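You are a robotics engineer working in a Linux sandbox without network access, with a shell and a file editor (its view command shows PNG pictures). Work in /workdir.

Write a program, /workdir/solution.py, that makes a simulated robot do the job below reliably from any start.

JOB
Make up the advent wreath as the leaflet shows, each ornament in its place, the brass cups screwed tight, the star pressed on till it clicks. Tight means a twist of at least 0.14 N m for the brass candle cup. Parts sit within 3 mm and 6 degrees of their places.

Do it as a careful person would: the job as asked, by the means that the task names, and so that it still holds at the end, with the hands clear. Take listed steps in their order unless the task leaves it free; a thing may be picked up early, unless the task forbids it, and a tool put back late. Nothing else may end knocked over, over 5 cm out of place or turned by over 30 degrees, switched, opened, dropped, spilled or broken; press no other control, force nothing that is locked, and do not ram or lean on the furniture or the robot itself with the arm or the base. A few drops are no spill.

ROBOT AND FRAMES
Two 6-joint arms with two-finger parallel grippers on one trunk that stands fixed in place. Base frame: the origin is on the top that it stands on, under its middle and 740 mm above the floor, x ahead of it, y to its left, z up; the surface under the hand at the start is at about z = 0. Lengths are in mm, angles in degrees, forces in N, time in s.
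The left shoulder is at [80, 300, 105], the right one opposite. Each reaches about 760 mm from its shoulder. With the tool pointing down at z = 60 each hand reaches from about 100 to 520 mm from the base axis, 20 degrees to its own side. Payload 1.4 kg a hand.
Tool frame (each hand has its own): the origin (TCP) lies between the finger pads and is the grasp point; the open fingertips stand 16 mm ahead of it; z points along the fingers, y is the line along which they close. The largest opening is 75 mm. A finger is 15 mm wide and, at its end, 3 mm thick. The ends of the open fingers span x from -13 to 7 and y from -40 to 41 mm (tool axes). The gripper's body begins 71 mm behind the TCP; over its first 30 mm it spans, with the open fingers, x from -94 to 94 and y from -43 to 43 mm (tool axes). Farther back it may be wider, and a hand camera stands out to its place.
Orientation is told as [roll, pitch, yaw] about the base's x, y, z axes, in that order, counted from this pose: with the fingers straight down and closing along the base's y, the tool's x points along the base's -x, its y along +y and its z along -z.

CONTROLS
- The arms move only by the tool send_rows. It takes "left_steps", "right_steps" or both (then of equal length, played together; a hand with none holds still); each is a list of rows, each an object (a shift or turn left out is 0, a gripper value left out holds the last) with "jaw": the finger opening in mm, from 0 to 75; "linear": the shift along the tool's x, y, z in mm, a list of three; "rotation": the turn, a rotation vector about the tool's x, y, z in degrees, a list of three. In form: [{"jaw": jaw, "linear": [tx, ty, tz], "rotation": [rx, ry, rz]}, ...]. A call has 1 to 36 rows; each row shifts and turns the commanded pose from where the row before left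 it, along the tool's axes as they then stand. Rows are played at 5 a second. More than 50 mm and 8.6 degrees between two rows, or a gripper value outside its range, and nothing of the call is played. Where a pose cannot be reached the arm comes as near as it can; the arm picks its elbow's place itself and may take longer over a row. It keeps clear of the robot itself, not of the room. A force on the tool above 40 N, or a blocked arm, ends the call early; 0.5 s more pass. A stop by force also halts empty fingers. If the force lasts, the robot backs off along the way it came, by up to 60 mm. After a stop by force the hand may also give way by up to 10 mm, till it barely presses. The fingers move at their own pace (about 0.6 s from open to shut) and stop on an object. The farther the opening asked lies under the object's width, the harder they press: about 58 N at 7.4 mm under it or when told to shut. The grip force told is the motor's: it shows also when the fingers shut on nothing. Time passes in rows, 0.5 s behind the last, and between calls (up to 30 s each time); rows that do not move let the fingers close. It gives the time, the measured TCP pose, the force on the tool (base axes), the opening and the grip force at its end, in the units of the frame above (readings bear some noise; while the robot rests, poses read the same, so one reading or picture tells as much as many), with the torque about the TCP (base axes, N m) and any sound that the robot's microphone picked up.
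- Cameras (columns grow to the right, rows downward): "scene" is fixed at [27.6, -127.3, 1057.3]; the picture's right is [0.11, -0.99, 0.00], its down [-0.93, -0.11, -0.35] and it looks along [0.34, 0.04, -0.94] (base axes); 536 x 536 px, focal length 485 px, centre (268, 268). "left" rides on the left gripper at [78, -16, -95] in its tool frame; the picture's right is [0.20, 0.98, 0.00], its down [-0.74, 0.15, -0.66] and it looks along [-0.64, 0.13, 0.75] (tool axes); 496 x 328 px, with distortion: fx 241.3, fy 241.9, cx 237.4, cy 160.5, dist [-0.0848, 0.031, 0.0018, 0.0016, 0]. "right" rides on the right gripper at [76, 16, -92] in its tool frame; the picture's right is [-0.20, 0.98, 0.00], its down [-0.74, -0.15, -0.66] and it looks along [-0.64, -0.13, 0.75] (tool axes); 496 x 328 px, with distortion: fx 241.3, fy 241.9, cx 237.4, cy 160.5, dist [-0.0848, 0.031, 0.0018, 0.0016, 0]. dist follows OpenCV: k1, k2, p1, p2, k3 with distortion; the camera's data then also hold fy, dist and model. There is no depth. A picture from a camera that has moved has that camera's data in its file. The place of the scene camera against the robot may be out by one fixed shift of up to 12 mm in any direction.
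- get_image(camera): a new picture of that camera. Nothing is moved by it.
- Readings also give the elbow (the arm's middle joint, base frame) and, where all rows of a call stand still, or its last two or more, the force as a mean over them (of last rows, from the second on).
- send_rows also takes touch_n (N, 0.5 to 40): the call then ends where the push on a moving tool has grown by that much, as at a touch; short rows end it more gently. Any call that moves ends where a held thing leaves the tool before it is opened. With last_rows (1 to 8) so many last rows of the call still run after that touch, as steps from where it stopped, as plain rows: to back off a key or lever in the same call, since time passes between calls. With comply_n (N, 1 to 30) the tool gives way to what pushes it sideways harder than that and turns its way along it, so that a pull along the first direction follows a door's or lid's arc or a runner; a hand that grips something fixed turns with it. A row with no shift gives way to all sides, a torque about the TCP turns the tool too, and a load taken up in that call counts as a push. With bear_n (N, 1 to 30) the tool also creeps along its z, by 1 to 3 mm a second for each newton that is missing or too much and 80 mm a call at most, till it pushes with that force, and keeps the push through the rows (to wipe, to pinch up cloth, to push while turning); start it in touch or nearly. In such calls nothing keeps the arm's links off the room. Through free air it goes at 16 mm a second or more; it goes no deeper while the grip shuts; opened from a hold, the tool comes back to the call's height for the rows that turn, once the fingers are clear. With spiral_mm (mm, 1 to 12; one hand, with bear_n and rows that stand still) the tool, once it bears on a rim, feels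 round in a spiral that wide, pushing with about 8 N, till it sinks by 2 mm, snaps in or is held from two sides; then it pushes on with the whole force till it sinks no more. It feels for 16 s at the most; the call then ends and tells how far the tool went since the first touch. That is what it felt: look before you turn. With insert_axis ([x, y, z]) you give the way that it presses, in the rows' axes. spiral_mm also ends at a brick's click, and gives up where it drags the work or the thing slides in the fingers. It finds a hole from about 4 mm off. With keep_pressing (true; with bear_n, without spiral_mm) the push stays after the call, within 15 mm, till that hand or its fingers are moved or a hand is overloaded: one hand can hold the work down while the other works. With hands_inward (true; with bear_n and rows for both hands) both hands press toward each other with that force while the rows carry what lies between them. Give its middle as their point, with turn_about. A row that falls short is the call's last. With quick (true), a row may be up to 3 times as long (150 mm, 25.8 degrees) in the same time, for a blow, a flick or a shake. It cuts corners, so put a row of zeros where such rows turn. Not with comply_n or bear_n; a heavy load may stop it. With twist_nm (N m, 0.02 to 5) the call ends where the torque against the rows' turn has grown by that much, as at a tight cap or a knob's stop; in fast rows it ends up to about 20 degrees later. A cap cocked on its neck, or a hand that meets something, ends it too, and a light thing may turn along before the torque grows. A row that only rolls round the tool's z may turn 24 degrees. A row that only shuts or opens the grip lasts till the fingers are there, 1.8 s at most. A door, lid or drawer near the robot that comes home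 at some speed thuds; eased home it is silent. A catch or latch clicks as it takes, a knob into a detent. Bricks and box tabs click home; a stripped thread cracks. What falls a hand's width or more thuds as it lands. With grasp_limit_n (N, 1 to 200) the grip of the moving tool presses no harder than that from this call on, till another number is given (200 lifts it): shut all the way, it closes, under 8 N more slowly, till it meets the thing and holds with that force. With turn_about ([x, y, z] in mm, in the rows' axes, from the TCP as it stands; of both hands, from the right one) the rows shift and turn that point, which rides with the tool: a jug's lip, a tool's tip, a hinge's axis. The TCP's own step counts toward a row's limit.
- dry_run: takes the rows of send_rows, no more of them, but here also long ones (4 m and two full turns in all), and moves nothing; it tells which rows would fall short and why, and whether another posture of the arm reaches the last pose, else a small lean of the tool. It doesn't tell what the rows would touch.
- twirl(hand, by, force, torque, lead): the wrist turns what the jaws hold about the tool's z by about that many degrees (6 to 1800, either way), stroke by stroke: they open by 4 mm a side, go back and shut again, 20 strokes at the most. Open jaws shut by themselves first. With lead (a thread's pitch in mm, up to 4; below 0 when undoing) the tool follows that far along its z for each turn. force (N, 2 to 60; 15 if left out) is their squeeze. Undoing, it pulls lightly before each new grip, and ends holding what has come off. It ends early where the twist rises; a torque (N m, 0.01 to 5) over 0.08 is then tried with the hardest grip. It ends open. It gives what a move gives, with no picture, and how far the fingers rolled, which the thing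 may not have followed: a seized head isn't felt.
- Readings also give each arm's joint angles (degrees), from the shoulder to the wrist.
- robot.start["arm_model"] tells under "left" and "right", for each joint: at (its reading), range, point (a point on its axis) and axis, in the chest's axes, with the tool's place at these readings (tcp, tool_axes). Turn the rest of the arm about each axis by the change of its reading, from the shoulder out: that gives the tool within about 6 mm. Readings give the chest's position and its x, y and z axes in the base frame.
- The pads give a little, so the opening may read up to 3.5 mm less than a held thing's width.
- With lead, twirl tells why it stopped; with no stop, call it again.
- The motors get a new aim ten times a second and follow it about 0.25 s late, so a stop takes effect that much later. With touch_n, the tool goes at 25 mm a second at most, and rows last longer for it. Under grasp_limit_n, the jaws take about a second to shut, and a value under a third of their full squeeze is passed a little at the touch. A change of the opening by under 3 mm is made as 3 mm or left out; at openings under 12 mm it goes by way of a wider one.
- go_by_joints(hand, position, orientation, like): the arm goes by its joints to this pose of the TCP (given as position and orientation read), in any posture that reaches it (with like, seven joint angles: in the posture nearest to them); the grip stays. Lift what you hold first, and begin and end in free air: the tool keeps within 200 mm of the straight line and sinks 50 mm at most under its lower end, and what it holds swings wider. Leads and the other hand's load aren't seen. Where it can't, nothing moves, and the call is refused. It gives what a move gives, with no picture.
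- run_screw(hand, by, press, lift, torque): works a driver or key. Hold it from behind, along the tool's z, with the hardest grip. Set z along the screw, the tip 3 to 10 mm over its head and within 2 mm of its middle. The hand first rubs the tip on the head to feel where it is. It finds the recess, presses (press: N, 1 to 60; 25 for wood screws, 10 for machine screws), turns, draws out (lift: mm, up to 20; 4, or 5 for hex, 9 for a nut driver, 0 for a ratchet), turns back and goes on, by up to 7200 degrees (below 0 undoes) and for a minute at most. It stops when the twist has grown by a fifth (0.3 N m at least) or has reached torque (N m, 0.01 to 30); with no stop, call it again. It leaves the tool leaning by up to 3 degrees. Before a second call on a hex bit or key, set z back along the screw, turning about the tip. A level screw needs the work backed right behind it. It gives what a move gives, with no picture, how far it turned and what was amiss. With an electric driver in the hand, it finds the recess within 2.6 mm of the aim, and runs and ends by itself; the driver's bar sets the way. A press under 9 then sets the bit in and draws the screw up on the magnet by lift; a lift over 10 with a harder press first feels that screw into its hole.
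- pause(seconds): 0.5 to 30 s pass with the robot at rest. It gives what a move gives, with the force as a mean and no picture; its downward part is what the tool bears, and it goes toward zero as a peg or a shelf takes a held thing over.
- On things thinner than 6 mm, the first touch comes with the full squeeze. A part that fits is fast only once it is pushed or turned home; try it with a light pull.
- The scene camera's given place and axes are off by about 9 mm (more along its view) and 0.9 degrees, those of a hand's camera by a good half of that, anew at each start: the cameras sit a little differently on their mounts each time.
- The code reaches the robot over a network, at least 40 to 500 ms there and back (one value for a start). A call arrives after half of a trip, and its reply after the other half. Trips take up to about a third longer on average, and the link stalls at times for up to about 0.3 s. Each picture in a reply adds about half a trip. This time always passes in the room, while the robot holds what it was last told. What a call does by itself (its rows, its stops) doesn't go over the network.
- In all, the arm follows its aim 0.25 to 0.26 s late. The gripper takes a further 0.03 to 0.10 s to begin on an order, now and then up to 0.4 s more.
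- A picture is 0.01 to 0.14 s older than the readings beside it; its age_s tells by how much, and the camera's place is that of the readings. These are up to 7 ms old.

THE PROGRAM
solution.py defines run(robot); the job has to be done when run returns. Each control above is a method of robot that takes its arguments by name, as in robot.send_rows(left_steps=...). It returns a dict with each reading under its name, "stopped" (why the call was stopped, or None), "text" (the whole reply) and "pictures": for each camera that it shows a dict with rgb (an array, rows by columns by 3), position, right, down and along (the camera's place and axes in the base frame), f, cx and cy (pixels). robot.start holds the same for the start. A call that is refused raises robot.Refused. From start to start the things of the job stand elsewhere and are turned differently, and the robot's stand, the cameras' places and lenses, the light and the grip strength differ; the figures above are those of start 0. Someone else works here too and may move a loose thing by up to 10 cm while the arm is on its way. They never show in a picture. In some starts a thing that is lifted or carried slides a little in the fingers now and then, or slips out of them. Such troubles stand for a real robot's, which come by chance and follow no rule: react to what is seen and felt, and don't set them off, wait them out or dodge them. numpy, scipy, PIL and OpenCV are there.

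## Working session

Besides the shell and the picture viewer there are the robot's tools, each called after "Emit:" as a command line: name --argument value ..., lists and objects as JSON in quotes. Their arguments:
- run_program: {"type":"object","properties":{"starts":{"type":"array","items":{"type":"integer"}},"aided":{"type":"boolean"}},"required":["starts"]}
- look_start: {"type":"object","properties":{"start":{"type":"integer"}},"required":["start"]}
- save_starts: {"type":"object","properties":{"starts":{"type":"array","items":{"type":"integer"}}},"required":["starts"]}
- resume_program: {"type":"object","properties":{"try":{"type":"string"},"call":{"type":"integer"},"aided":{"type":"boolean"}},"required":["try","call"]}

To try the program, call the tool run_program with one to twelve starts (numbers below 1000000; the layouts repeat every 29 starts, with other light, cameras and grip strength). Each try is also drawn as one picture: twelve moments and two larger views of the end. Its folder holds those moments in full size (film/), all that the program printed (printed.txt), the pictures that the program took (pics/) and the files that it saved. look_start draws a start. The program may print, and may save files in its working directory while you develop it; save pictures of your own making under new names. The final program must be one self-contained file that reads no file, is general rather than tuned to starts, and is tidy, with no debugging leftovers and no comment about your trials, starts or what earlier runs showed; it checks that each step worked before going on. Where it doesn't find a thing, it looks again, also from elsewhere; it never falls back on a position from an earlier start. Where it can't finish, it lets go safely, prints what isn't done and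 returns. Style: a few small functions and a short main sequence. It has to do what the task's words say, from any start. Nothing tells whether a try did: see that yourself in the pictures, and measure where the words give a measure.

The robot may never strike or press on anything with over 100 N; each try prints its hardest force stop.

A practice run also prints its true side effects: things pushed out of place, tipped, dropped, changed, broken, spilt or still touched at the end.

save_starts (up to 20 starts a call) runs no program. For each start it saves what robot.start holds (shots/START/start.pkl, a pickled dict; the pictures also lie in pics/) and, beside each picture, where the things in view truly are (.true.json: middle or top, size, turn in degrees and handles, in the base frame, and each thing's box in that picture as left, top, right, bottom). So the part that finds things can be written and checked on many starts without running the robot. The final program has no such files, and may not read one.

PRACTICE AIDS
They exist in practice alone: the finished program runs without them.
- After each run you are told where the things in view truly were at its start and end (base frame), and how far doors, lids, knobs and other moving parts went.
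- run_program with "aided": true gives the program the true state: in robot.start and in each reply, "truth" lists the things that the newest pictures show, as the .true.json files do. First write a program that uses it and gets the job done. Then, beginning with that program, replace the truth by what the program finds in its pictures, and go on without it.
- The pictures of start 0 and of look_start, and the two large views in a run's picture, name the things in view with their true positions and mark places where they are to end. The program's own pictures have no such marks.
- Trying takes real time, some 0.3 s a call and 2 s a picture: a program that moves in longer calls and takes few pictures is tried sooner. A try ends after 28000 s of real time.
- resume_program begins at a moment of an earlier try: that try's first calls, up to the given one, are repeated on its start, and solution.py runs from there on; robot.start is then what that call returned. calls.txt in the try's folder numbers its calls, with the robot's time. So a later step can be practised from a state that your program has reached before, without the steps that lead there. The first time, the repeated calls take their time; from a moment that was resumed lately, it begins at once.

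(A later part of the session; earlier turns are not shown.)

Emit:
run_program --starts '[0,1,2,5,8,14,17,22,23,24,25,27]' --aided true

```text
start 0: the program ran to its end; ended at 1693 s after 787 calls; force stops 0; side effects: none; picture: runs/030_start0/film.png
truly, at the start (base frame, mm): wreath base middle [364.0, -28.0, 21.0], turned -90.0 degrees; red advent candle middle [405.0, 335.0, 58.0], turned -90.0 degrees; red advent candle middle [405.0, 285.0, 58.0], turned -90.0 degrees; red advent candle middle [405.0, 235.0, 58.0], turned -90.0 degrees; red advent candle middle [405.0, 185.0, 58.0], turned -90.0 degrees; pink rose pick middle [506.0, -386.0, 24.0], turned -55.0 degrees; gold bauble pick middle [503.0, -450.0, 28.0], turned 175.0 degrees; pine cone pick middle [515.0, -277.0, 31.0], turned 149.0 degrees; blue bauble pick middle [484.0, -187.0, 28.0], turned -8.0 degrees; tall wooden fir middle [405.0, -263.0, 66.0], turned -91.0 degrees; brass candle cup middle [296.0, 325.0, 23.0], turned -169.0 degrees; brass candle cup middle [201.0, 393.0, 15.0], turned 85.0 degrees; brass candle cup middle [229.0, 288.0, 15.0], turned 118.0 degrees; brass candle cup middle [375.0, 130.0, 15.0], turned 171.0 degrees; tree star middle [399.0, -375.0, 14.0], turned -23.0 degrees; candle board middle [365.0, 260.0, 13.0], turned -90.0 degrees
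truly, at the end (base frame, mm): wreath base middle [364.0, -28.0, 21.0], turned -89.0 degrees; red advent candle middle [426.0, -79.0, 95.0], turned -105.0 degrees; red advent candle middle [320.0, 24.0, 95.0], turned -138.0 degrees; red advent candle middle [425.0, 26.0, 95.0], turned -30.0 degrees; red advent candle middle [321.0, -80.0, 95.0], turned -37.0 degrees; pink rose pick middle [298.0, -30.0, 41.0], turned -57.0 degrees; gold bauble pick middle [374.0, -102.0, 44.0], turned -137.0 degrees; pine cone pick middle [447.0, -26.0, 47.0], turned -133.0 degrees; blue bauble pick middle [372.0, 46.0, 44.0], turned -87.0 degrees; tall wooden fir middle [373.0, -27.0, 73.0], turned -72.0 degrees; brass candle cup middle [321.0, -80.0, 49.0], turned 114.0 degrees; brass candle cup middle [320.0, 24.0, 49.0], turned 45.0 degrees; brass candle cup middle [425.0, 25.0, 49.0], turned 22.0 degrees; brass candle cup middle [426.0, -79.0, 49.0], turned 138.0 degrees; tree star middle [373.0, -27.0, 140.0], turned -90.0 degrees; trimmings board middle [365.0, -300.0, 13.0], turned -90.0 degrees
The wreath is made up.

start 1: the program ran to its end; ended at 1180 s after 469 calls; force stops 1, the hardest at 56 N; side effects: none; picture: runs/030_start1/film.png
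truly, at the start (base frame, mm): wreath base middle [358.0, 44.0, 21.0], turned -90.0 degrees; red advent candle middle [405.0, 385.0, 58.0], turned -90.0 degrees; red advent candle middle [405.0, 335.0, 58.0], turned -90.0 degrees; red advent candle middle [405.0, 285.0, 58.0], turned -90.0 degrees; red advent candle middle [405.0, 235.0, 58.0], turned -90.0 degrees; pink rose pick middle [324.0, -276.0, 33.0], turned -90.0 degrees; gold bauble pick middle [339.0, -376.0, 28.0], turned 75.0 degrees; pine cone pick middle [489.0, -402.0, 31.0], turned 175.0 degrees; blue bauble pick middle [325.0, -225.0, 36.0], turned -90.0 degrees; tall wooden fir middle [492.0, -241.0, 57.0], turned 179.0 degrees; brass candle cup middle [234.0, 318.0, 15.0], turned -141.0 degrees; brass candle cup middle [306.0, 447.0, 15.0], turned 70.0 degrees; brass candle cup middle [213.0, 391.0, 15.0], turned 104.0 degrees; brass candle cup middle [504.0, 317.0, 15.0], turned -25.0 degrees; tree star middle [421.0, -352.0, 12.0], turned -172.0 degrees; trimmings board middle [365.0, -250.0, 13.0], turned -90.0 degrees
truly, at the end (base frame, mm): wreath base middle [358.0, 44.0, 21.0], turned -90.0 degrees; red advent candle middle [405.0, 385.0, 58.0], turned -90.0 degrees; red advent candle middle [405.0, 335.0, 58.0], turned -90.0 degrees; red advent candle middle [405.0, 285.0, 58.0], turned -90.0 degrees; red advent candle middle [405.0, 235.0, 58.0], turned -90.0 degrees; pink rose pick middle [324.0, -276.0, 33.0], turned -90.0 degrees; gold bauble pick middle [339.0, -376.0, 28.0], turned 75.0 degrees; pine cone pick middle [489.0, -402.0, 31.0], turned 175.0 degrees; blue bauble pick middle [325.0, -225.0, 36.0], turned -90.0 degrees; tall wooden fir middle [492.0, -241.0,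 57.0], turned 179.0 degrees; brass candle cup middle [135.0, 333.0, 15.0], turned -140.0 degrees; brass candle cup middle [420.0, -8.0, 49.0], turned -15.0 degrees; brass candle cup middle [315.0, -8.0, 49.0], turned -155.0 degrees; tree star middle [421.0, -352.0, 12.0], turned -172.0 degrees; trimmings board middle [365.0, -250.0, 13.0], turned -90.0 degrees; candle board middle [365.0, 310.0, 13.0], turned -90.0 degrees
Stopped: the left arm did not arrive: out of reach. Not done: cup in seat 3, fir in seat 8, star in seat 8, blue in seat 2, cone in seat 0, rose in seat 4, gold in seat 6, candle in seat 7, candle in seat 5, candle in seat 1, candle in seat 3

start 2: the program ran to its end; ended at 1230 s after 546 calls; force stops 0; side effects: wreath star is still touched; picture: runs/030_start2/film.png
truly, at the start (base frame, mm): wreath base middle [290.0, -49.0, 21.0], turned -99.0 degrees; red advent candle middle [355.0, 285.0, 58.0], turned -90.0 degrees; red advent candle middle [355.0, 235.0, 58.0], turned -90.0 degrees; red advent candle middle [355.0, 185.0, 58.0], turned -90.0 degrees; red advent candle middle [355.0, 135.0, 58.0], turned -90.0 degrees; pink rose pick middle [274.0, -376.0, 33.0], turned -90.0 degrees; gold bauble pick middle [446.0, -243.0, 28.0], turned -141.0 degrees; pine cone pick middle [265.0, -484.0, 31.0], turned -49.0 degrees; blue bauble pick middle [275.0, -325.0, 36.0], turned -90.0 degrees; tall wooden fir middle [448.0, -335.0, 57.0], turned -177.0 degrees; brass candle cup middle [168.0, 324.0, 15.0], turned 163.0 degrees; brass candle cup middle [158.0, 187.0, 15.0], turned -152.0 degrees; brass candle cup middle [256.0, 368.0, 15.0], turned 153.0 degrees; brass candle cup middle [453.0, 243.0, 15.0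], turned -115.0 degrees; tree star middle [393.0, -463.0, 11.0], turned -2.0 degrees; trimmings board middle [315.0, -350.0, 13.0], turned -90.0 degrees
truly, at the end (base frame, mm): wreath base middle [290.0, -48.0, 21.0], turned -99.0 degrees; red advent candle middle [355.0, 285.0, 58.0], turned -90.0 degrees; red advent candle middle [355.0, 235.0, 58.0], turned -90.0 degrees; red advent candle middle [355.0, 135.0, 58.0], turned -90.0 degrees; pink rose pick middle [274.0, -376.0, 33.0], turned -90.0 degrees; gold bauble pick middle [446.0, -243.0, 28.0], turned -141.0 degrees; pine cone pick middle [265.0, -484.0, 31.0], turned -49.0 degrees; blue bauble pick middle [275.0, -325.0, 36.0], turned -90.0 degrees; tall wooden fir middle [299.0, -49.0, 73.0], turned -137.0 degrees; brass candle cup middle [256.0, 10.0, 49.0], turned 144.0 degrees; brass candle cup middle [343.0, -109.0, 49.0], turned 175.0 degrees; brass candle cup middle [240.0, -93.0, 49.0], turned 119.0 degrees; brass candle cup middle [359.0, -6.0, 49.0], turned -149.0 degrees; tree star middle [331.0, -305.0, 242.0], turned 114.0 degrees; trimmings board middle [315.0, -350.0, 13.0], turned -90.0 degrees; candle board middle [315.0, 210.0, 13.0], turned -90.0 degrees
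Stopped: the star cannot be put there as it is held. Not done: star in seat 8, blue in seat 2, cone in seat 0, rose in seat 4, gold in seat 6, candle in seat 7, candle in seat 5, candle in seat 1, candle in seat 3

start 5: the program ran to its end; ended at 2200 s after 1071 calls; force stops 0; side effects: none; picture: runs/030_start5/film.png
truly, at the start (base frame, mm): wreath base middle [315.0, -66.0, 21.0], turned -90.0 degrees; red advent candle middle [405.0, 285.0, 58.0], turned -90.0 degrees; red advent candle middle [405.0, 235.0, 58.0], turned -90.0 degrees; red advent candle middle [405.0, 185.0, 58.0], turned -90.0 degrees; red advent candle middle [405.0, 135.0, 58.0], turned -90.0 degrees; pink rose pick middle [494.0, -369.0, 24.0], turned -110.0 degrees; gold bauble pick middle [325.0, -275.0, 36.0], turned -90.0 degrees; pine cone pick middle [325.0, -425.0, 39.0], turned -90.0 degrees; blue bauble pick middle [377.0, -362.0, 19.0], turned -149.0 degrees; tall wooden fir middle [501.0, -454.0, 57.0], turned -121.0 degrees; brass candle cup middle [314.0, 244.0, 23.0], turned 127.0 degrees; brass candle cup middle [200.0, 170.0, 15.0], turned 78.0 degrees; brass candle cup middle [325.0, 185.0, 23.0], turned -90.0 degrees; brass candle cup middle [492.0, 151.0, 15.0], turned 74.0 degrees; tree star middle [445.0, -249.0, 12.0], turned -84.0 degrees; trimmings board middle [365.0, -350.0, 13.0], turned -90.0 degrees
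truly, at the end (base frame, mm): wreath base middle [315.0, -65.0, 21.0], turned -90.0 degrees; red advent candle middle [377.0, -117.0, 95.0], turned -88.0 degrees; red advent candle middle [273.0, -118.0, 95.0], turned -72.0 degrees; red advent candle middle [376.0, -13.0, 95.0], turned -70.0 degrees; red advent candle middle [272.0, -13.0, 95.0], turned -120.0 degrees; pink rose pick middle [250.0, -67.0, 41.0], turned -50.0 degrees; gold bauble pick middle [325.0, -139.0, 44.0], turned -103.0 degrees; pine cone pick middle [395.0, -70.0, 49.0], turned -10.0 degrees; blue bauble pick middle [324.0, 9.0, 44.0], turned -89.0 degrees; tall wooden fir middle [324.0, -65.0, 73.0], turned 7.0 degrees; brass candle cup middle [376.0, -13.0, 49.0], turned 140.0 degrees; brass candle cup middle [377.0, -117.0, 49.0], turned 39.0 degrees; brass candle cup middle [272.0, -118.0, 49.0], turned -79.0 degrees; brass candle cup middle [272.0, -13.0, 49.0], turned -45.0 degrees; tree star middle [324.0, -65.0, 140.0], turned -91.0 degrees; trimmings board middle [365.0, -350.0, 13.0], turned -90.0 degrees
The wreath is made up.

start 8: the program ran to its end; ended at 2049 s after 1031 calls; force stops 0; side effects: none; picture: runs/030_start8/film.png
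truly, at the start (base frame, mm): wreath base middle [340.0, -77.0, 21.0], turned -88.0 degrees; red advent candle middle [416.0, 293.0, 58.0], turned -91.0 degrees; red advent candle middle [414.0, 243.0, 58.0], turned -91.0 degrees; red advent candle middle [413.0, 193.0, 58.0], turned -91.0 degrees; red advent candle middle [412.0, 143.0, 58.0], turned -91.0 degrees; pink rose pick middle [492.0, -248.0, 24.0], turned -113.0 degrees; gold bauble pick middle [325.0, -275.0, 36.0], turned -90.0 degrees; pine cone pick middle [511.0, -417.0, 31.0], turned 43.0 degrees; blue bauble pick middle [490.0, -342.0, 28.0], turned 95.0 degrees; tall wooden fir middle [404.0, -308.0, 65.0], turned -83.0 degrees; brass candle cup middle [299.0, 207.0, 23.0], turned 34.0 degrees; brass candle cup middle [429.0, 86.0, 15.0], turned 115.0 degrees; tree star middle [334.0, -473.0, 10.0], turned 29.0 degrees; trimmings board middle [365.0, -350.0, 13.0], turned -90.0 degrees; candle board middle [374.0, 219.0, 13.0], turned -91.0 degrees; advent wreath leaflet middle [633.0, -70.0, 133.0], turned -90.0 degrees
truly, at the end (base frame, mm): wreath base middle [340.0, -77.0, 21.0], turned -88.0 degrees; red advent candle middle [299.0, -130.0, 95.0], turned -84.0 degrees; red advent candle middle [400.0, -22.0, 95.0], turned -65.0 degrees; red advent candle middle [296.0, -25.0, 95.0], turned -125.0 degrees; red advent candle middle [403.0, -127.0, 95.0], turned -100.0 degrees; pink rose pick middle [276.0, -80.0, 41.0], turned -26.0 degrees; gold bauble pick middle [351.0, -150.0, 44.0], turned -56.0 degrees; pine cone pick middle [424.0, -74.0, 47.0], turned 142.0 degrees; blue bauble pick middle [347.0, -2.0, 44.0], turned 150.0 degrees; tall wooden fir middle [349.0, -76.0,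 73.0], turned -55.0 degrees; brass candle cup middle [296.0, -25.0, 49.0], turned 55.0 degrees; brass candle cup middle [400.0, -23.0, 49.0], turned -156.0 degrees; brass candle cup middle [299.0, -130.0, 49.0], turned -22.0 degrees; brass candle cup middle [403.0, -127.0, 49.0], turned 58.0 degrees; tree star middle [349.0, -76.0, 140.0], turned 92.0 degrees; trimmings board middle [365.0, -350.0, 13.0], turned -90.0 degrees
The wreath is made up.

start 14: the program ran to its end; ended at 2249 s after 1064 calls; force stops 0; side effects: none; picture: runs/030_start14/film.png
truly, at the start (base frame, mm): wreath base middle [327.0, 108.0, 21.0], turned -90.0 degrees; red advent candle middle [407.0, 391.0, 58.0], turned -88.0 degrees; red advent candle middle [409.0, 342.0, 58.0], turned -88.0 degrees; red advent candle middle [410.0, 292.0, 58.0], turned -88.0 degrees; pink rose pick middle [485.0, -302.0, 24.0], turned -127.0 degrees; gold bauble pick middle [489.0, -222.0, 28.0], turned 135.0 degrees; pine cone pick middle [381.0, -322.0, 39.0], turned -120.0 degrees; blue bauble pick middle [316.0, -196.0, 36.0], turned -90.0 degrees; tall wooden fir middle [467.0, -77.0, 57.0], turned 178.0 degrees; brass candle cup middle [294.0, 484.0, 19.0], turned 154.0 degrees; brass candle cup middle [202.0, 337.0, 15.0], turned -117.0 degrees; brass candle cup middle [228.0, 461.0, 15.0], turned -174.0 degrees; brass candle cup middle [507.0, 434.0, 15.0], turned 177.0 degrees; tree star middle [481.0, -151.0, 6.0], turned -149.0 degrees; trimmings board middle [356.0, -221.0, 13.0], turned -90.0 degrees; candle board middle [368.0, 365.0, 13.0], turned -88.0 degrees
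truly, at the end (base frame, mm): wreath base middle [327.0, 109.0, 21.0], turned -90.0 degrees; red advent candle middle [284.0, 161.0, 95.0], turned -130.0 degrees; red advent candle middle [388.0, 161.0, 95.0], turned -166.0 degrees; red advent candle middle [283.0, 56.0, 95.0], turned 136.0 degrees; red advent candle middle [388.0, 56.0, 95.0], turned 173.0 degrees; pink rose pick middle [262.0, 107.0, 41.0], turned -46.0 degrees; gold bauble pick middle [336.0, 34.0, 44.0], turned 162.0 degrees; pine cone pick middle [410.0, 109.0, 47.0], turned -78.0 degrees; blue bauble pick middle [336.0, 183.0, 44.0], turned -78.0 degrees; tall wooden fir middle [336.0, 108.0, 73.0], turned -165.0 degrees; brass candle cup middle [284.0, 161.0, 49.0], turned 30.0 degrees; brass candle cup middle [284.0, 56.0, 49.0], turned 141.0 degrees; brass candle cup middle [388.0, 56.0, 49.0], turned 115.0 degrees; brass candle cup middle [388.0, 161.0, 49.0], turned 97.0 degrees; tree star middle [336.0, 108.0, 140.0], turned 90.0 degrees; candle board middle [367.0, 366.0, 13.0], turned -88.0 degrees
The wreath is made up.

start 17: the program ran to its end; ended at 2805 s after 1099 calls; force stops 0; side effects: none; picture: runs/030_start17/film.png
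truly, at the start (base frame, mm): wreath base middle [337.0, -106.0, 21.0], turned -92.0 degrees; red advent candle middle [405.0, 235.0, 58.0], turned -90.0 degrees; red advent candle middle [405.0, 185.0, 58.0], turned -90.0 degrees; red advent candle middle [405.0, 135.0, 58.0], turned -90.0 degrees; red advent candle middle [405.0, 85.0, 58.0], turned -90.0 degrees; pink rose pick middle [324.0, -426.0, 33.0], turned -90.0 degrees; gold bauble pick middle [413.0, -488.0, 36.0], turned 47.0 degrees; pine cone pick middle [393.0, -552.0, 31.0], turned 83.0 degrees; blue bauble pick middle [325.0, -375.0, 36.0], turned -90.0 degrees; tall wooden fir middle [505.0, -386.0, 57.0], turned 155.0 degrees; brass candle cup middle [317.0, 285.0, 18.0], turned -3.0 degrees; brass candle cup middle [210.0, 238.0, 15.0], turned 143.0 degrees; brass candle cup middle [248.0, 150.0, 15.0], turned 96.0 degrees; brass candle cup middle [463.0, 150.0, 19.0], turned -118.0 degrees; tree star middle [529.0, -468.0, 6.0], turned 164.0 degrees; candle board middle [365.0, 160.0, 13.0], turned -90.0 degrees
truly, at the end (base frame, mm): wreath base middle [337.0, -106.0, 21.0], turned -92.0 degrees; red advent candle middle [405.0, 235.0, 58.0], turned -90.0 degrees; red advent candle middle [405.0, 185.0, 58.0], turned -90.0 degrees; red advent candle middle [405.0, 135.0, 58.0], turned -90.0 degrees; red advent candle middle [405.0, 85.0, 58.0], turned -90.0 degrees; pink rose pick middle [324.0, -426.0, 33.0], turned -90.0 degrees; gold bauble pick middle [413.0, -488.0, 36.0], turned 47.0 degrees; pine cone pick middle [393.0, -552.0, 31.0], turned 83.0 degrees; blue bauble pick middle [325.0, -375.0, 36.0], turned -90.0 degrees; tall wooden fir middle [346.0, -106.0, 73.0],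 turned -169.0 degrees; brass candle cup middle [292.0, -157.0, 49.0], turned -96.0 degrees; brass candle cup middle [400.0, -55.0, 49.0], turned -167.0 degrees; brass candle cup middle [397.0, -160.0, 49.0], turned 46.0 degrees; brass candle cup middle [295.0, -52.0, 49.0], turned -160.0 degrees; tree star middle [99.0, -19.0, 6.0], turned 61.0 degrees; trimmings board middle [365.0, -400.0, 13.0], turned -90.0 degrees
Stopped: no star is to be found. Not done: star in seat 8, blue in seat 2, cone in seat 0, rose in seat 4, gold in seat 6, candle in seat 7, candle in seat 5, candle in seat 1, candle in seat 3

start 22: the program ran to its end; ended at 2138 s after 935 calls; force stops 0; side effects: none; picture: runs/030_start22/film.png
truly, at the start (base frame, mm): wreath base middle [294.0, 85.0, 21.0], turned -86.0 degrees; red advent candle middle [355.0, 435.0, 58.0], turned -90.0 degrees; red advent candle middle [355.0, 385.0, 58.0], turned -90.0 degrees; red advent candle middle [355.0, 335.0, 58.0], turned -90.0 degrees; red advent candle middle [355.0, 285.0, 58.0], turned -90.0 degrees; pink rose pick middle [472.0, -273.0, 24.0], turned -110.0 degrees; gold bauble pick middle [275.0, -125.0, 36.0], turned -90.0 degrees; pine cone pick middle [295.0, -351.0, 31.0], turned -56.0 degrees; blue bauble pick middle [275.0, -175.0, 36.0], turned -90.0 degrees; tall wooden fir middle [448.0, -185.0, 57.0], turned -45.0 degrees; brass candle cup middle [219.0, 386.0, 19.0], turned -91.0 degrees; brass candle cup middle [185.0, 455.0, 15.0], turned 80.0 degrees; brass candle cup middle [275.0, 335.0, 23.0], turned -90.0 degrees; brass candle cup middle [275.0, 285.0, 23.0], turned -90.0 degrees; tree star middle [355.0, -240.0, 26.0], turned -90.0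 degrees; candle board middle [315.0, 360.0, 13.0], turned -90.0 degrees
truly, at the end (base frame, mm): wreath base middle [294.0, 85.0, 21.0], turned -86.0 degrees; red advent candle middle [194.0, 531.0, 50.0], turned -81.0 degrees; red advent candle middle [355.0, 385.0, 58.0], turned -90.0 degrees; red advent candle middle [355.0, 335.0, 58.0], turned -90.0 degrees; red advent candle middle [355.0, 285.0, 58.0], turned -90.0 degrees; gold bauble pick middle [308.0, 12.0, 44.0], turned -171.0 degrees; brass candle cup middle [248.0, 135.0, 49.0], turned 97.0 degrees; brass candle cup middle [352.0, 142.0, 49.0], turned -38.0 degrees; candle board middle [315.0, 360.0, 13.0], turned -90.0 degrees; trimmings board middle [315.0, -200.0, 13.0], turned -90.0 degrees; advent wreath leaflet middle [577.0, 97.0, 133.0], turned -90.0 degrees
Stopped: no clear way for the right arm. Not done: candle in seat 7, candle in seat 5, candle in seat 1, candle in seat 3

start 23: the program ran to its end; ended at 1853 s after 807 calls; force stops 0; side effects: none; picture: runs/030_start23/film.png
truly, at the start (base frame, mm): wreath base middle [268.0, -102.0, 21.0], turned -84.0 degrees; red advent candle middle [355.0, 235.0, 58.0], turned -90.0 degrees; red advent candle middle [355.0, 185.0, 58.0], turned -90.0 degrees; red advent candle middle [355.0, 135.0, 58.0], turned -90.0 degrees; red advent candle middle [355.0, 85.0, 58.0], turned -90.0 degrees; pink rose pick middle [445.0, -291.0, 24.0], turned -115.0 degrees; gold bauble pick middle [275.0, -325.0, 36.0], turned -90.0 degrees; pine cone pick middle [463.0, -532.0, 31.0], turned 14.0 degrees; blue bauble pick middle [275.0, -375.0, 36.0], turned -90.0 degrees; tall wooden fir middle [355.0, -360.0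, 65.0], turned -90.0 degrees; brass candle cup middle [152.0, 237.0, 15.0], turned 22.0 degrees; brass candle cup middle [196.0, 298.0, 15.0], turned 0.0 degrees; brass candle cup middle [170.0, 146.0, 15.0], turned 151.0 degrees; brass candle cup middle [275.0, 85.0, 23.0], turned -90.0 degrees; tree star middle [408.0, -398.0, 11.0], turned 66.0 degrees; trimmings board middle [315.0, -400.0, 13.0], turned -90.0 degrees
truly, at the end (base frame, mm): wreath base middle [267.0, -102.0, 21.0], turned -84.0 degrees; red advent candle middle [219.0, -54.0, 95.0], turned -131.0 degrees; red advent candle middle [324.0, -43.0, 95.0], turned -57.0 degrees; red advent candle middle [230.0, -158.0, 95.0], turned -110.0 degrees; red advent candle middle [334.0, -148.0, 95.0], turned -142.0 degrees; pink rose pick middle [203.0, -110.0, 41.0], turned -36.0 degrees; gold bauble pick middle [284.0, -174.0, 44.0], turned -100.0 degrees; pine cone pick middle [350.0, -94.0, 47.0], turned 125.0 degrees; blue bauble pick middle [269.0, -27.0, 44.0], turned 52.0 degrees; tall wooden fir middle [276.0, -101.0, 73.0], turned -29.0 degrees; brass candle cup middle [220.0, -54.0, 49.0], turned -53.0 degrees; brass candle cup middle [324.0, -44.0, 49.0], turned -23.0 degrees; brass candle cup middle [230.0, -158.0, 49.0], turned 114.0 degrees; brass candle cup middle [334.0, -148.0, 49.0], turned -143.0 degrees; tree star middle [276.0, -101.0, 140.0], turned -83.0 degrees; trimmings board middle [315.0, -400.0, 13.0], turned -90.0 degrees
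The wreath is made up.

start 24: the program ran to its end; ended at 1983 s after 827 calls; force stops 3, the hardest at 40 N; side effects: none; picture: runs/030_start24/film.png
truly, at the start (base frame, mm): wreath base middle [354.0, 39.0, 21.0], turned -94.0 degrees; red advent candle middle [405.0, 385.0, 58.0], turned -90.0 degrees; red advent candle middle [405.0, 335.0, 58.0], turned -90.0 degrees; red advent candle middle [405.0, 285.0, 58.0], turned -90.0 degrees; red advent candle middle [405.0, 235.0, 58.0], turned -90.0 degrees; pink rose pick middle [324.0, -276.0, 33.0], turned -90.0 degrees; gold bauble pick middle [325.0, -175.0, 36.0], turned -90.0 degrees; pine cone pick middle [493.0, -157.0, 31.0], turned -53.0 degrees; blue bauble pick middle [523.0, -279.0, 28.0], turned 38.0 degrees; tall wooden fir middle [554.0, -368.0, 17.0], turned -72.0 degrees; brass candle cup middle [298.0, 430.0, 19.0], turned 25.0 degrees; brass candle cup middle [225.0, 281.0, 15.0], turned 10.0 degrees; brass candle cup middle [200.0, 345.0, 15.0], turned -140.0 degrees; brass candle cup middle [484.0, 243.0, 15.0], turned 132.0 degrees; tree star middle [507.0, -218.0, 6.0], turned -177.0 degrees; candle board middle [365.0, 310.0, 13.0], turned -90.0 degrees
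truly, at the end (base frame, mm): wreath base middle [354.0, 39.0, 21.0], turned -94.0 degrees; red advent candle middle [405.0, 385.0, 58.0], turned -90.0 degrees; red advent candle middle [405.0, 335.0, 58.0], turned -90.0 degrees; red advent candle middle [405.0, 285.0, 58.0], turned -90.0 degrees; red advent candle middle [405.0, 235.0, 58.0], turned -90.0 degrees; pink rose pick middle [324.0, -276.0, 33.0], turned -90.0 degrees; gold bauble pick middle [325.0, -175.0, 36.0], turned -90.0 degrees; pine cone pick middle [493.0, -157.0, 31.0], turned -53.0 degrees; blue bauble pick middle [523.0, -279.0, 28.0], turned 38.0 degrees; tall wooden fir middle [224.0, 493.0, 57.0], turned -64.0 degrees; brass candle cup middle [315.0, 94.0, 49.0], turned -31.0 degrees; brass candle cup middle [308.0, -11.0, 49.0], turned -103.0 degrees; brass candle cup middle [419.0, 87.0, 49.0], turned 112.0 degrees; brass candle cup middle [412.0, -18.0, 49.0], turned 62.0 degrees; tree star middle [507.0, -218.0, 6.0], turned -177.0 degrees; candle board middle [365.0, 310.0, 13.0], turned -90.0 degrees
Stopped: no clear way for the left arm. Not done: fir in seat 8, star in seat 8, blue in seat 2, cone in seat 0, rose in seat 4, gold in seat 6, candle in seat 7, candle in seat 5, candle in seat 1, candle in seat 3

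start 25: the program ran to its end; ended at 2640 s after 1183 calls; force stops 0; side effects: none; picture: runs/030_start25/film.png
truly, at the start (base frame, mm): wreath base middle [314.0, 93.0, 21.0], turned -93.0 degrees; red advent candle middle [355.0, 435.0, 58.0], turned -90.0 degrees; red advent candle middle [355.0, 385.0, 58.0], turned -90.0 degrees; red advent candle middle [355.0, 335.0, 58.0], turned -90.0 degrees; red advent candle middle [355.0, 285.0, 58.0], turned -90.0 degrees; gold bauble pick middle [434.0, -95.0, 28.0], turned 69.0 degrees; pine cone pick middle [331.0, -350.0, 31.0], turned -154.0 degrees; blue bauble pick middle [338.0, -283.0, 36.0], turned -121.0 degrees; tall wooden fir middle [444.0, -316.0, 57.0], turned -156.0 degrees; brass candle cup middle [217.0, 406.0, 18.0], turned -114.0 degrees; brass candle cup middle [218.0, 337.0, 19.0], turned 86.0 degrees; brass candle cup middle [448.0, 404.0, 15.0], turned 11.0 degrees; tree star middle [457.0, -205.0, 6.0], turned 128.0 degrees; candle board middle [315.0, 360.0, 13.0], turned -90.0 degrees; trimmings board middle [315.0, -200.0, 13.0], turned -90.0 degrees; advent wreath leaflet middle [580.0, 142.0, 133.0], turned -90.0 degrees
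truly, at the end (base frame, mm): wreath base middle [314.0, 93.0, 21.0], turned -93.0 degrees; red advent candle middle [373.0, 38.0, 95.0], turned 143.0 degrees; red advent candle middle [274.0, 148.0, 95.0], turned -136.0 degrees; red advent candle middle [378.0, 142.0, 95.0], turned -167.0 degrees; red advent candle middle [269.0, 44.0, 95.0], turned 145.0 degrees; pink rose pick middle [248.0, 96.0, 41.0], turned -88.0 degrees; gold bauble pick middle [319.0, 19.0, 44.0], turned 167.0 degrees; pine cone pick middle [398.0, 89.0, 47.0], turned -110.0 degrees; blue bauble pick middle [328.0, 166.0, 44.0], turned 175.0 degrees; tall wooden fir middle [324.0, 93.0, 73.0], turned -114.0 degrees; brass candle cup middle [274.0, 148.0, 49.0], turned 111.0 degrees; brass candle cup middle [373.0, 38.0, 49.0], turned 67.0 degrees; brass candle cup middle [379.0, 142.0, 49.0], turned -150.0 degrees; brass candle cup middle [268.0, 43.0, 49.0], turned -100.0 degrees; tree star middle [324.0, 93.0, 140.0], turned 87.0 degrees; candle board middle [315.0, 360.0, 13.0], turned -90.0 degrees
The wreath is made up.

start 27: the program ran to its end; ended at 1357 s after 556 calls; force stops 0; side effects: none; picture: runs/030_start27/film.png
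truly, at the start (base frame, mm): wreath base middle [261.0, 87.0, 21.0], turned -88.0 degrees; red advent candle middle [305.0, 435.0, 58.0], turned -90.0 degrees; red advent candle middle [305.0, 385.0, 58.0], turned -90.0 degrees; red advent candle middle [305.0, 335.0, 58.0], turned -90.0 degrees; red advent candle middle [305.0, 285.0, 58.0], turned -90.0 degrees; gold bauble pick middle [225.0, -125.0, 36.0], turned -90.0 degrees; pine cone pick middle [275.0, -353.0, 31.0], turned 118.0 degrees; blue bauble pick middle [357.0, -230.0, 28.0], turned -45.0 degrees; tall wooden fir middle [383.0, -300.0, 57.0], turned -149.0 degrees; brass candle cup middle [156.0, 507.0, 15.0], turned -43.0 degrees; brass candle cup middle [376.0, 269.0, 15.0], turned 133.0 degrees; tree star middle [412.0, -184.0, 6.0], turned -88.0 degrees; candle board middle [265.0, 360.0, 13.0], turned -90.0 degrees; trimmings board middle [265.0, -200.0, 13.0], turned -90.0 degrees; advent wreath leaflet middle [533.0, 80.0, 133.0], turned -90.0 degrees
truly, at the end (base frame, mm): wreath base middle [261.0, 87.0, 21.0], turned -88.0 degrees; red advent candle middle [305.0, 435.0, 58.0], turned -90.0 degrees; red advent candle middle [305.0, 385.0, 58.0], turned -90.0 degrees; red advent candle middle [305.0, 335.0, 58.0], turned -90.0 degrees; red advent candle middle [305.0, 285.0, 58.0], turned -90.0 degrees; pink rose pick middle [224.0, -226.0, 33.0], turned -90.0 degrees; gold bauble pick middle [225.0, -125.0, 36.0], turned -90.0 degrees; pine cone pick middle [275.0, -353.0, 31.0], turned 118.0 degrees; blue bauble pick middle [357.0, -230.0, 28.0], turned -45.0 degrees; tall wooden fir middle [383.0, -300.0, 57.0], turned -149.0 degrees; brass candle cup middle [220.0, 33.0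, 49.0], turned -162.0 degrees; brass candle cup middle [132.0, 403.0, 15.0], turned 25.0 degrees; brass candle cup middle [325.0, 37.0, 49.0], turned 123.0 degrees; brass candle cup middle [320.0, 142.0, 49.0], turned 94.0 degrees; tree star middle [412.0, -184.0, 6.0], turned -88.0 degrees; candle board middle [265.0, 360.0, 13.0], turned -90.0 degrees
Stopped: the left arm did not arrive: out of reach. Not done: cup in seat 3, fir in seat 8, star in seat 8, blue in seat 2, cone in seat 0, rose in seat 4, gold in seat 6, candle in seat 7, candle in seat 5, candle in seat 1, candle in seat 3
```

```bash
cd /workdir; cat > dev/sum.sh <<'E'
#!/bin/bash
for d in $(ls -d /workdir/runs/$1* | sort -t t -k3 -n); do echo "=== $(basename $d) $(grep learnt $d/dev.txt | sed 's/.*\] //')"; grep -E "TROUBLE|VERDICT|Error|SLIP|no watch|stopped|heard|WREATH" $d/dev.txt | grep -v "'snap'" | sed -E 's/ f \[[^]]*\] t \[[^]]*\]//; s/TROUBLE//; s/.*(WREATH.*)/\1/' | uniq | cut -c1-${W:-120}; done
E
chmod +x dev/sum.sh; dev/sum.sh 030
```

```text
=== 030_start0 0.53 20
[569]   SLIP (-8, 0) 0.82 0.91
[674]   SLIP (28, 0) 0.14 0.22
VERDICT OK clock 1693.2 cpu 86
=== 030_start1 0.61 20
[278]  [('cup', 1)] the cup is not where it was
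   # 424 left w 46.2 {'stopped': 'stopped in row 6 (left hand): the force on the tool passed its limit at 56 N (the read
[424]  [('cup', 3)] the left arm did not arrive: stopped in row 6 (left hand): the force on the tool passed its limit at
   # 427 left w 58.1 {'stopped': 'stopped in row 2 (left hand): the arm was blocked (hand on something outside); the com
[433]  [('cup', 3)] the left arm did not arrive: out of reach
[442]  [('cup', 3)] the left arm did not arrive: out of reach
   # 445 left w 74.5 {'stopped': 'stopped in row 2 (left hand): the arm was blocked (hand on something outside); the com
[451]  [('cup', 3)] the left arm did not arrive: out of reach
[460]  [('cup', 3)] the left arm did not arrive: out of reach
    raise Trouble(f"the {self.side} arm did not arrive: {self.reply['stopped'] or 'out of reach'}")
VERDICT ['cup1 off 1 z 38.0 tilt 0 yaw 71.0', 'cup3 off 104 z 34.0 tilt 0 yaw -65.0', 'candle1 off 139 z 8.0 tilt 0 yaw 
=== 030_start2 0.52 20
   # 79 right w 25.5 {'stopped': 'stopped in row 1 (right hand): the held thing left the tool; the commanded pose is now
[162]   no watch no clear way for the right arm
[391]  [('cup', 3)] the cup does not go into its seat
[515]  [('star', 8)] the star cannot be put there as it is held
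[522]  [('star', 8)] the star cannot be put there as it is held
[528]  [('star', 8)] the star cannot be put there as it is held
[534]  [('star', 8)] the star cannot be put there as it is held
[540]  [('star', 8)] the star cannot be put there as it is held
VERDICT ['candle1 off 141 z 8.0 tilt 0 yaw 9.0', 'candle3 off 160 z 8.0 tilt 0 yaw 9.0', 'candle5 off 256 z 8.0 tilt 0 y
=== 030_start5 0.54 20
[162]   no watch no clear way for the right arm
[220]  [('cup', 5)] the fingers closed to 36.8 mm instead of 26
   # 221 left w 25.8 {'stopped': 'stopped in row 1 (left hand): the held thing left the tool; the commanded pose is now 
[598]  [('star', 8)] the star does not go into its seat
[664]  [('blue', 2)] the blue cannot be put there as it is held
[671]  [('blue', 2)] the blue cannot be put there as it is held
[793]  [('cone', 0)] the cone is not in the fingers as it should be
[927]   no watch no clear way for the right arm
[978]  [('candle', 5)] the candle does not go into its seat
[986]   no watch no clear way for the right arm
VERDICT ['cone0 off 6 z 21.0 tilt 68 yaw 80.0'] clock 2200.1 cpu 169
=== 030_start8 0.53 20
[278]  [('cup', 5)] the fingers closed to 36.4 mm instead of 26
[409]  [('cup', 1)] the fingers closed to 36.4 mm instead of 26
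[701]  [('star', 8)] the star does not stand in its seat
[819]   SLIP (-8, 0) 0.81 0.95
[827]   SLIP (-8, 0) 0.64 0.93
VERDICT OK clock 2048.8 cpu 139
=== 030_start14 0.67 20
[484]  [('star', 8)] no hand can get at the star
[539]  [('star', 8)] the star does not stand in its seat
[637]  [('cone', 0)] the cone is not where it was
[690]  [('cone', 0)] no hand can get at the cone
[742]  [('cone', 0)] no hand can get at the cone
[867]   SLIP (-8, 0) 0.66 0.75
VERDICT OK clock 2249.0 cpu 169
=== 030_start17 0.48 20
[79]  [('cup', 7)] the fingers closed to 36.7 mm instead of 26
[395]  [('cup', 1)] the fingers closed to 36.3 mm instead of 26
[496]  [('cup', 3)] the fingers closed to 36.3 mm instead of 26
[673]  [('star', 8)] the fingers closed to 14.0 mm instead of 33
[802]  [('star', 8)] the star does not go into its seat
[864]  [('star', 8)] the star is not where it was
[979]  [('star', 8)] no star is to be found
[1091]  [('star', 8)] no star is to be found
VERDICT ['candle1 off 141 z 8.0 tilt 0 yaw 2.0', 'candle3 off 176 z 8.0 tilt 0 yaw 2.0', 'candle5 off 267 z 8.0 tilt 0 y
=== 030_start22 0.54 20
[506]  [('star', 8)] no hand can get at the star
[570]  [('star', 8)] the star does not stand in its seat
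[695]   SLIP (-8, 0) 0.74 0.83
[797]   SLIP (-8, -45) 0.59 0.96
[801]  [('candle', 7)] the candle is not in the fingers as it should be
[823]  [('candle', 7)] the candle has turned in the fingers
[889]   SLIP (-8, -45) 0.62 0.96
[893]  [('candle', 7)] the candle is not in the fingers as it should be
[914]  [('candle', 7)] the candle has turned in the fingers
[920]  [('candle', 7)] no clear way for the right arm
VERDICT ['candle1 off 121 z 58.0 tilt 39 yaw -8.0', 'candle3 off 157 z 58.0 tilt 39 yaw -8.0', 'candle5 off 102 z 96.0 t
=== 030_start23 0.58 20
[235]  [('cup', 1)] the cup is not where it was
[399]   no watch no clear way for the right arm
[606]   SLIP (-8, 0) 0.76 0.89
VERDICT OK clock 1852.8 cpu 107
=== 030_start24 0.63 20
[347]  [('cup', 1)] the cup does not go into its seat
   # 522 left w 20.0 {'stopped': 'stopped in row 1 (left hand): the force on the tool passed its limit at 40 N (the read
[522]  [('fir', 8)] the fingers closed to 20.0 mm instead of 30
   # 593 left w 51.9 {'stopped': 'stopped in row 5 (left hand): the force on the tool passed its limit at 40 N (the read
[593]  [('fir', 8)] the left arm did not arrive: stopped in row 5 (left hand): the force on the tool passed its limit at
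   # 664 left w 51.9 {'stopped': 'stopped in row 6 (left hand): the force on the tool passed its limit at 40 N (the read
[664]  [('fir', 8)] the left arm did not arrive: stopped in row 6 (left hand): the force on the tool passed its limit at
[806]  [('fir', 8)] the fir does not go into its seat
[812]  [('fir', 8)] no clear way for the left arm
VERDICT ['candle1 off 149 z 8.0 tilt 0 yaw 4.0', 'candle3 off 168 z 8.0 tilt 0 yaw 4.0', 'candle5 off 264 z 8.0 tilt 0 y
=== 030_start25 0.62 20
[76]  [('cup', 7)] the cup is not where it was
[401]  [('cup', 3)] the left arm did not arrive: out of reach
[575]  [('star', 8)] the fingers closed to 8.3 mm instead of 33
[710]  [('star', 8)] the star does not go into its seat
[890]   no watch the left arm did not arrive: out of reach
[989]   SLIP (-8, 0) 0.71 0.82
VERDICT OK clock 2639.9 cpu 187
=== 030_start27 0.59 20
[329]  [('cup', 3)] the left arm did not arrive: out of reach
[385]  [('cup', 3)] the left arm did not arrive: out of reach
[439]  [('cup', 3)] the left arm did not arrive: out of reach
[493]  [('cup', 3)] the left arm did not arrive: out of reach
[547]  [('cup', 3)] the left arm did not arrive: out of reach
VERDICT ['cup3 off 105 z 34.0 tilt 0 yaw 2.0', 'candle1 off 144 z 8.0 tilt 0 yaw -2.0', 'candle3 off 172 z 8.0 tilt 0 ya
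```

```bash
cd /workdir; wc -l src/*.py dev/*.py dev/*.sh; ls runs | tail -20; cat solution.py | head -30
```

```text
   201 src/a_geometry.py
   175 src/b_arm.py
   127 src/c_wreath.py
   290 src/d_shapes.py
   144 src/e_plan.py
   163 src/f_site.py
   187 src/g_find.py
   225 src/h_grasp.py
   431 src/i_job.py
    12 dev/an0.py
    38 dev/armlib.py
    71 dev/cal0.py
    41 dev/cal1.py
    25 dev/cal2.py
    35 dev/cal3.py
    39 dev/cal4.py
    16 dev/cal5.py
    13 dev/cal6.py
    22 dev/cal7.py
    47 dev/cal8.py
    16 dev/col0.py
     9 dev/cr1.py
    26 dev/crops.py
    20 dev/data.py
    38 dev/det.py
     5 dev/ed.py
    11 dev/edge0.py
   132 dev/exp.py
    21 dev/fing0.py
    27 dev/fit0.py
    21 dev/fr0.py
    11 dev/gam0.py
    13 dev/hm0.py
    84 dev/hook.py
    19 dev/jt0.py
     7 dev/jt1.py
    13 dev/jt2.py
    34 dev/kin.py
    12 dev/mk.py
    13 dev/mont.py
    18 dev/msk.py
    13 dev/offline.py
     3 dev/pics.py
    24 dev/plan0.py
    15 dev/plan1.py
    10 dev/plan2.py
    52 dev/shp.py
    17 dev/shp2.py
    28 dev/star0.py
    20 dev/stiff.py
    15 dev/t1.py
    13 dev/t2.py
     3 dev/t3.py
    15 dev/t4.py
    14 dev/tile.py
    23 dev/tips0.py
     3 dev/log.sh
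     2 dev/sum.sh
  3122 total
026_start24
026_start25
026_start5
026_start6
027_start1
027_start6
028_start6
029_start6
030_start0
030_start1
030_start14
030_start17
030_start2
030_start22
030_start23
030_start24
030_start25
030_start27
030_start5
030_start8
import sys;sys.path.insert(0,'/workdir/dev')
from hook import *
import i_job,traceback
def run(robot):
    try: i_job.run(rob:=Rob(robot))
    except Exception: say(traceback.format_exc())
    verdict(rob)
```

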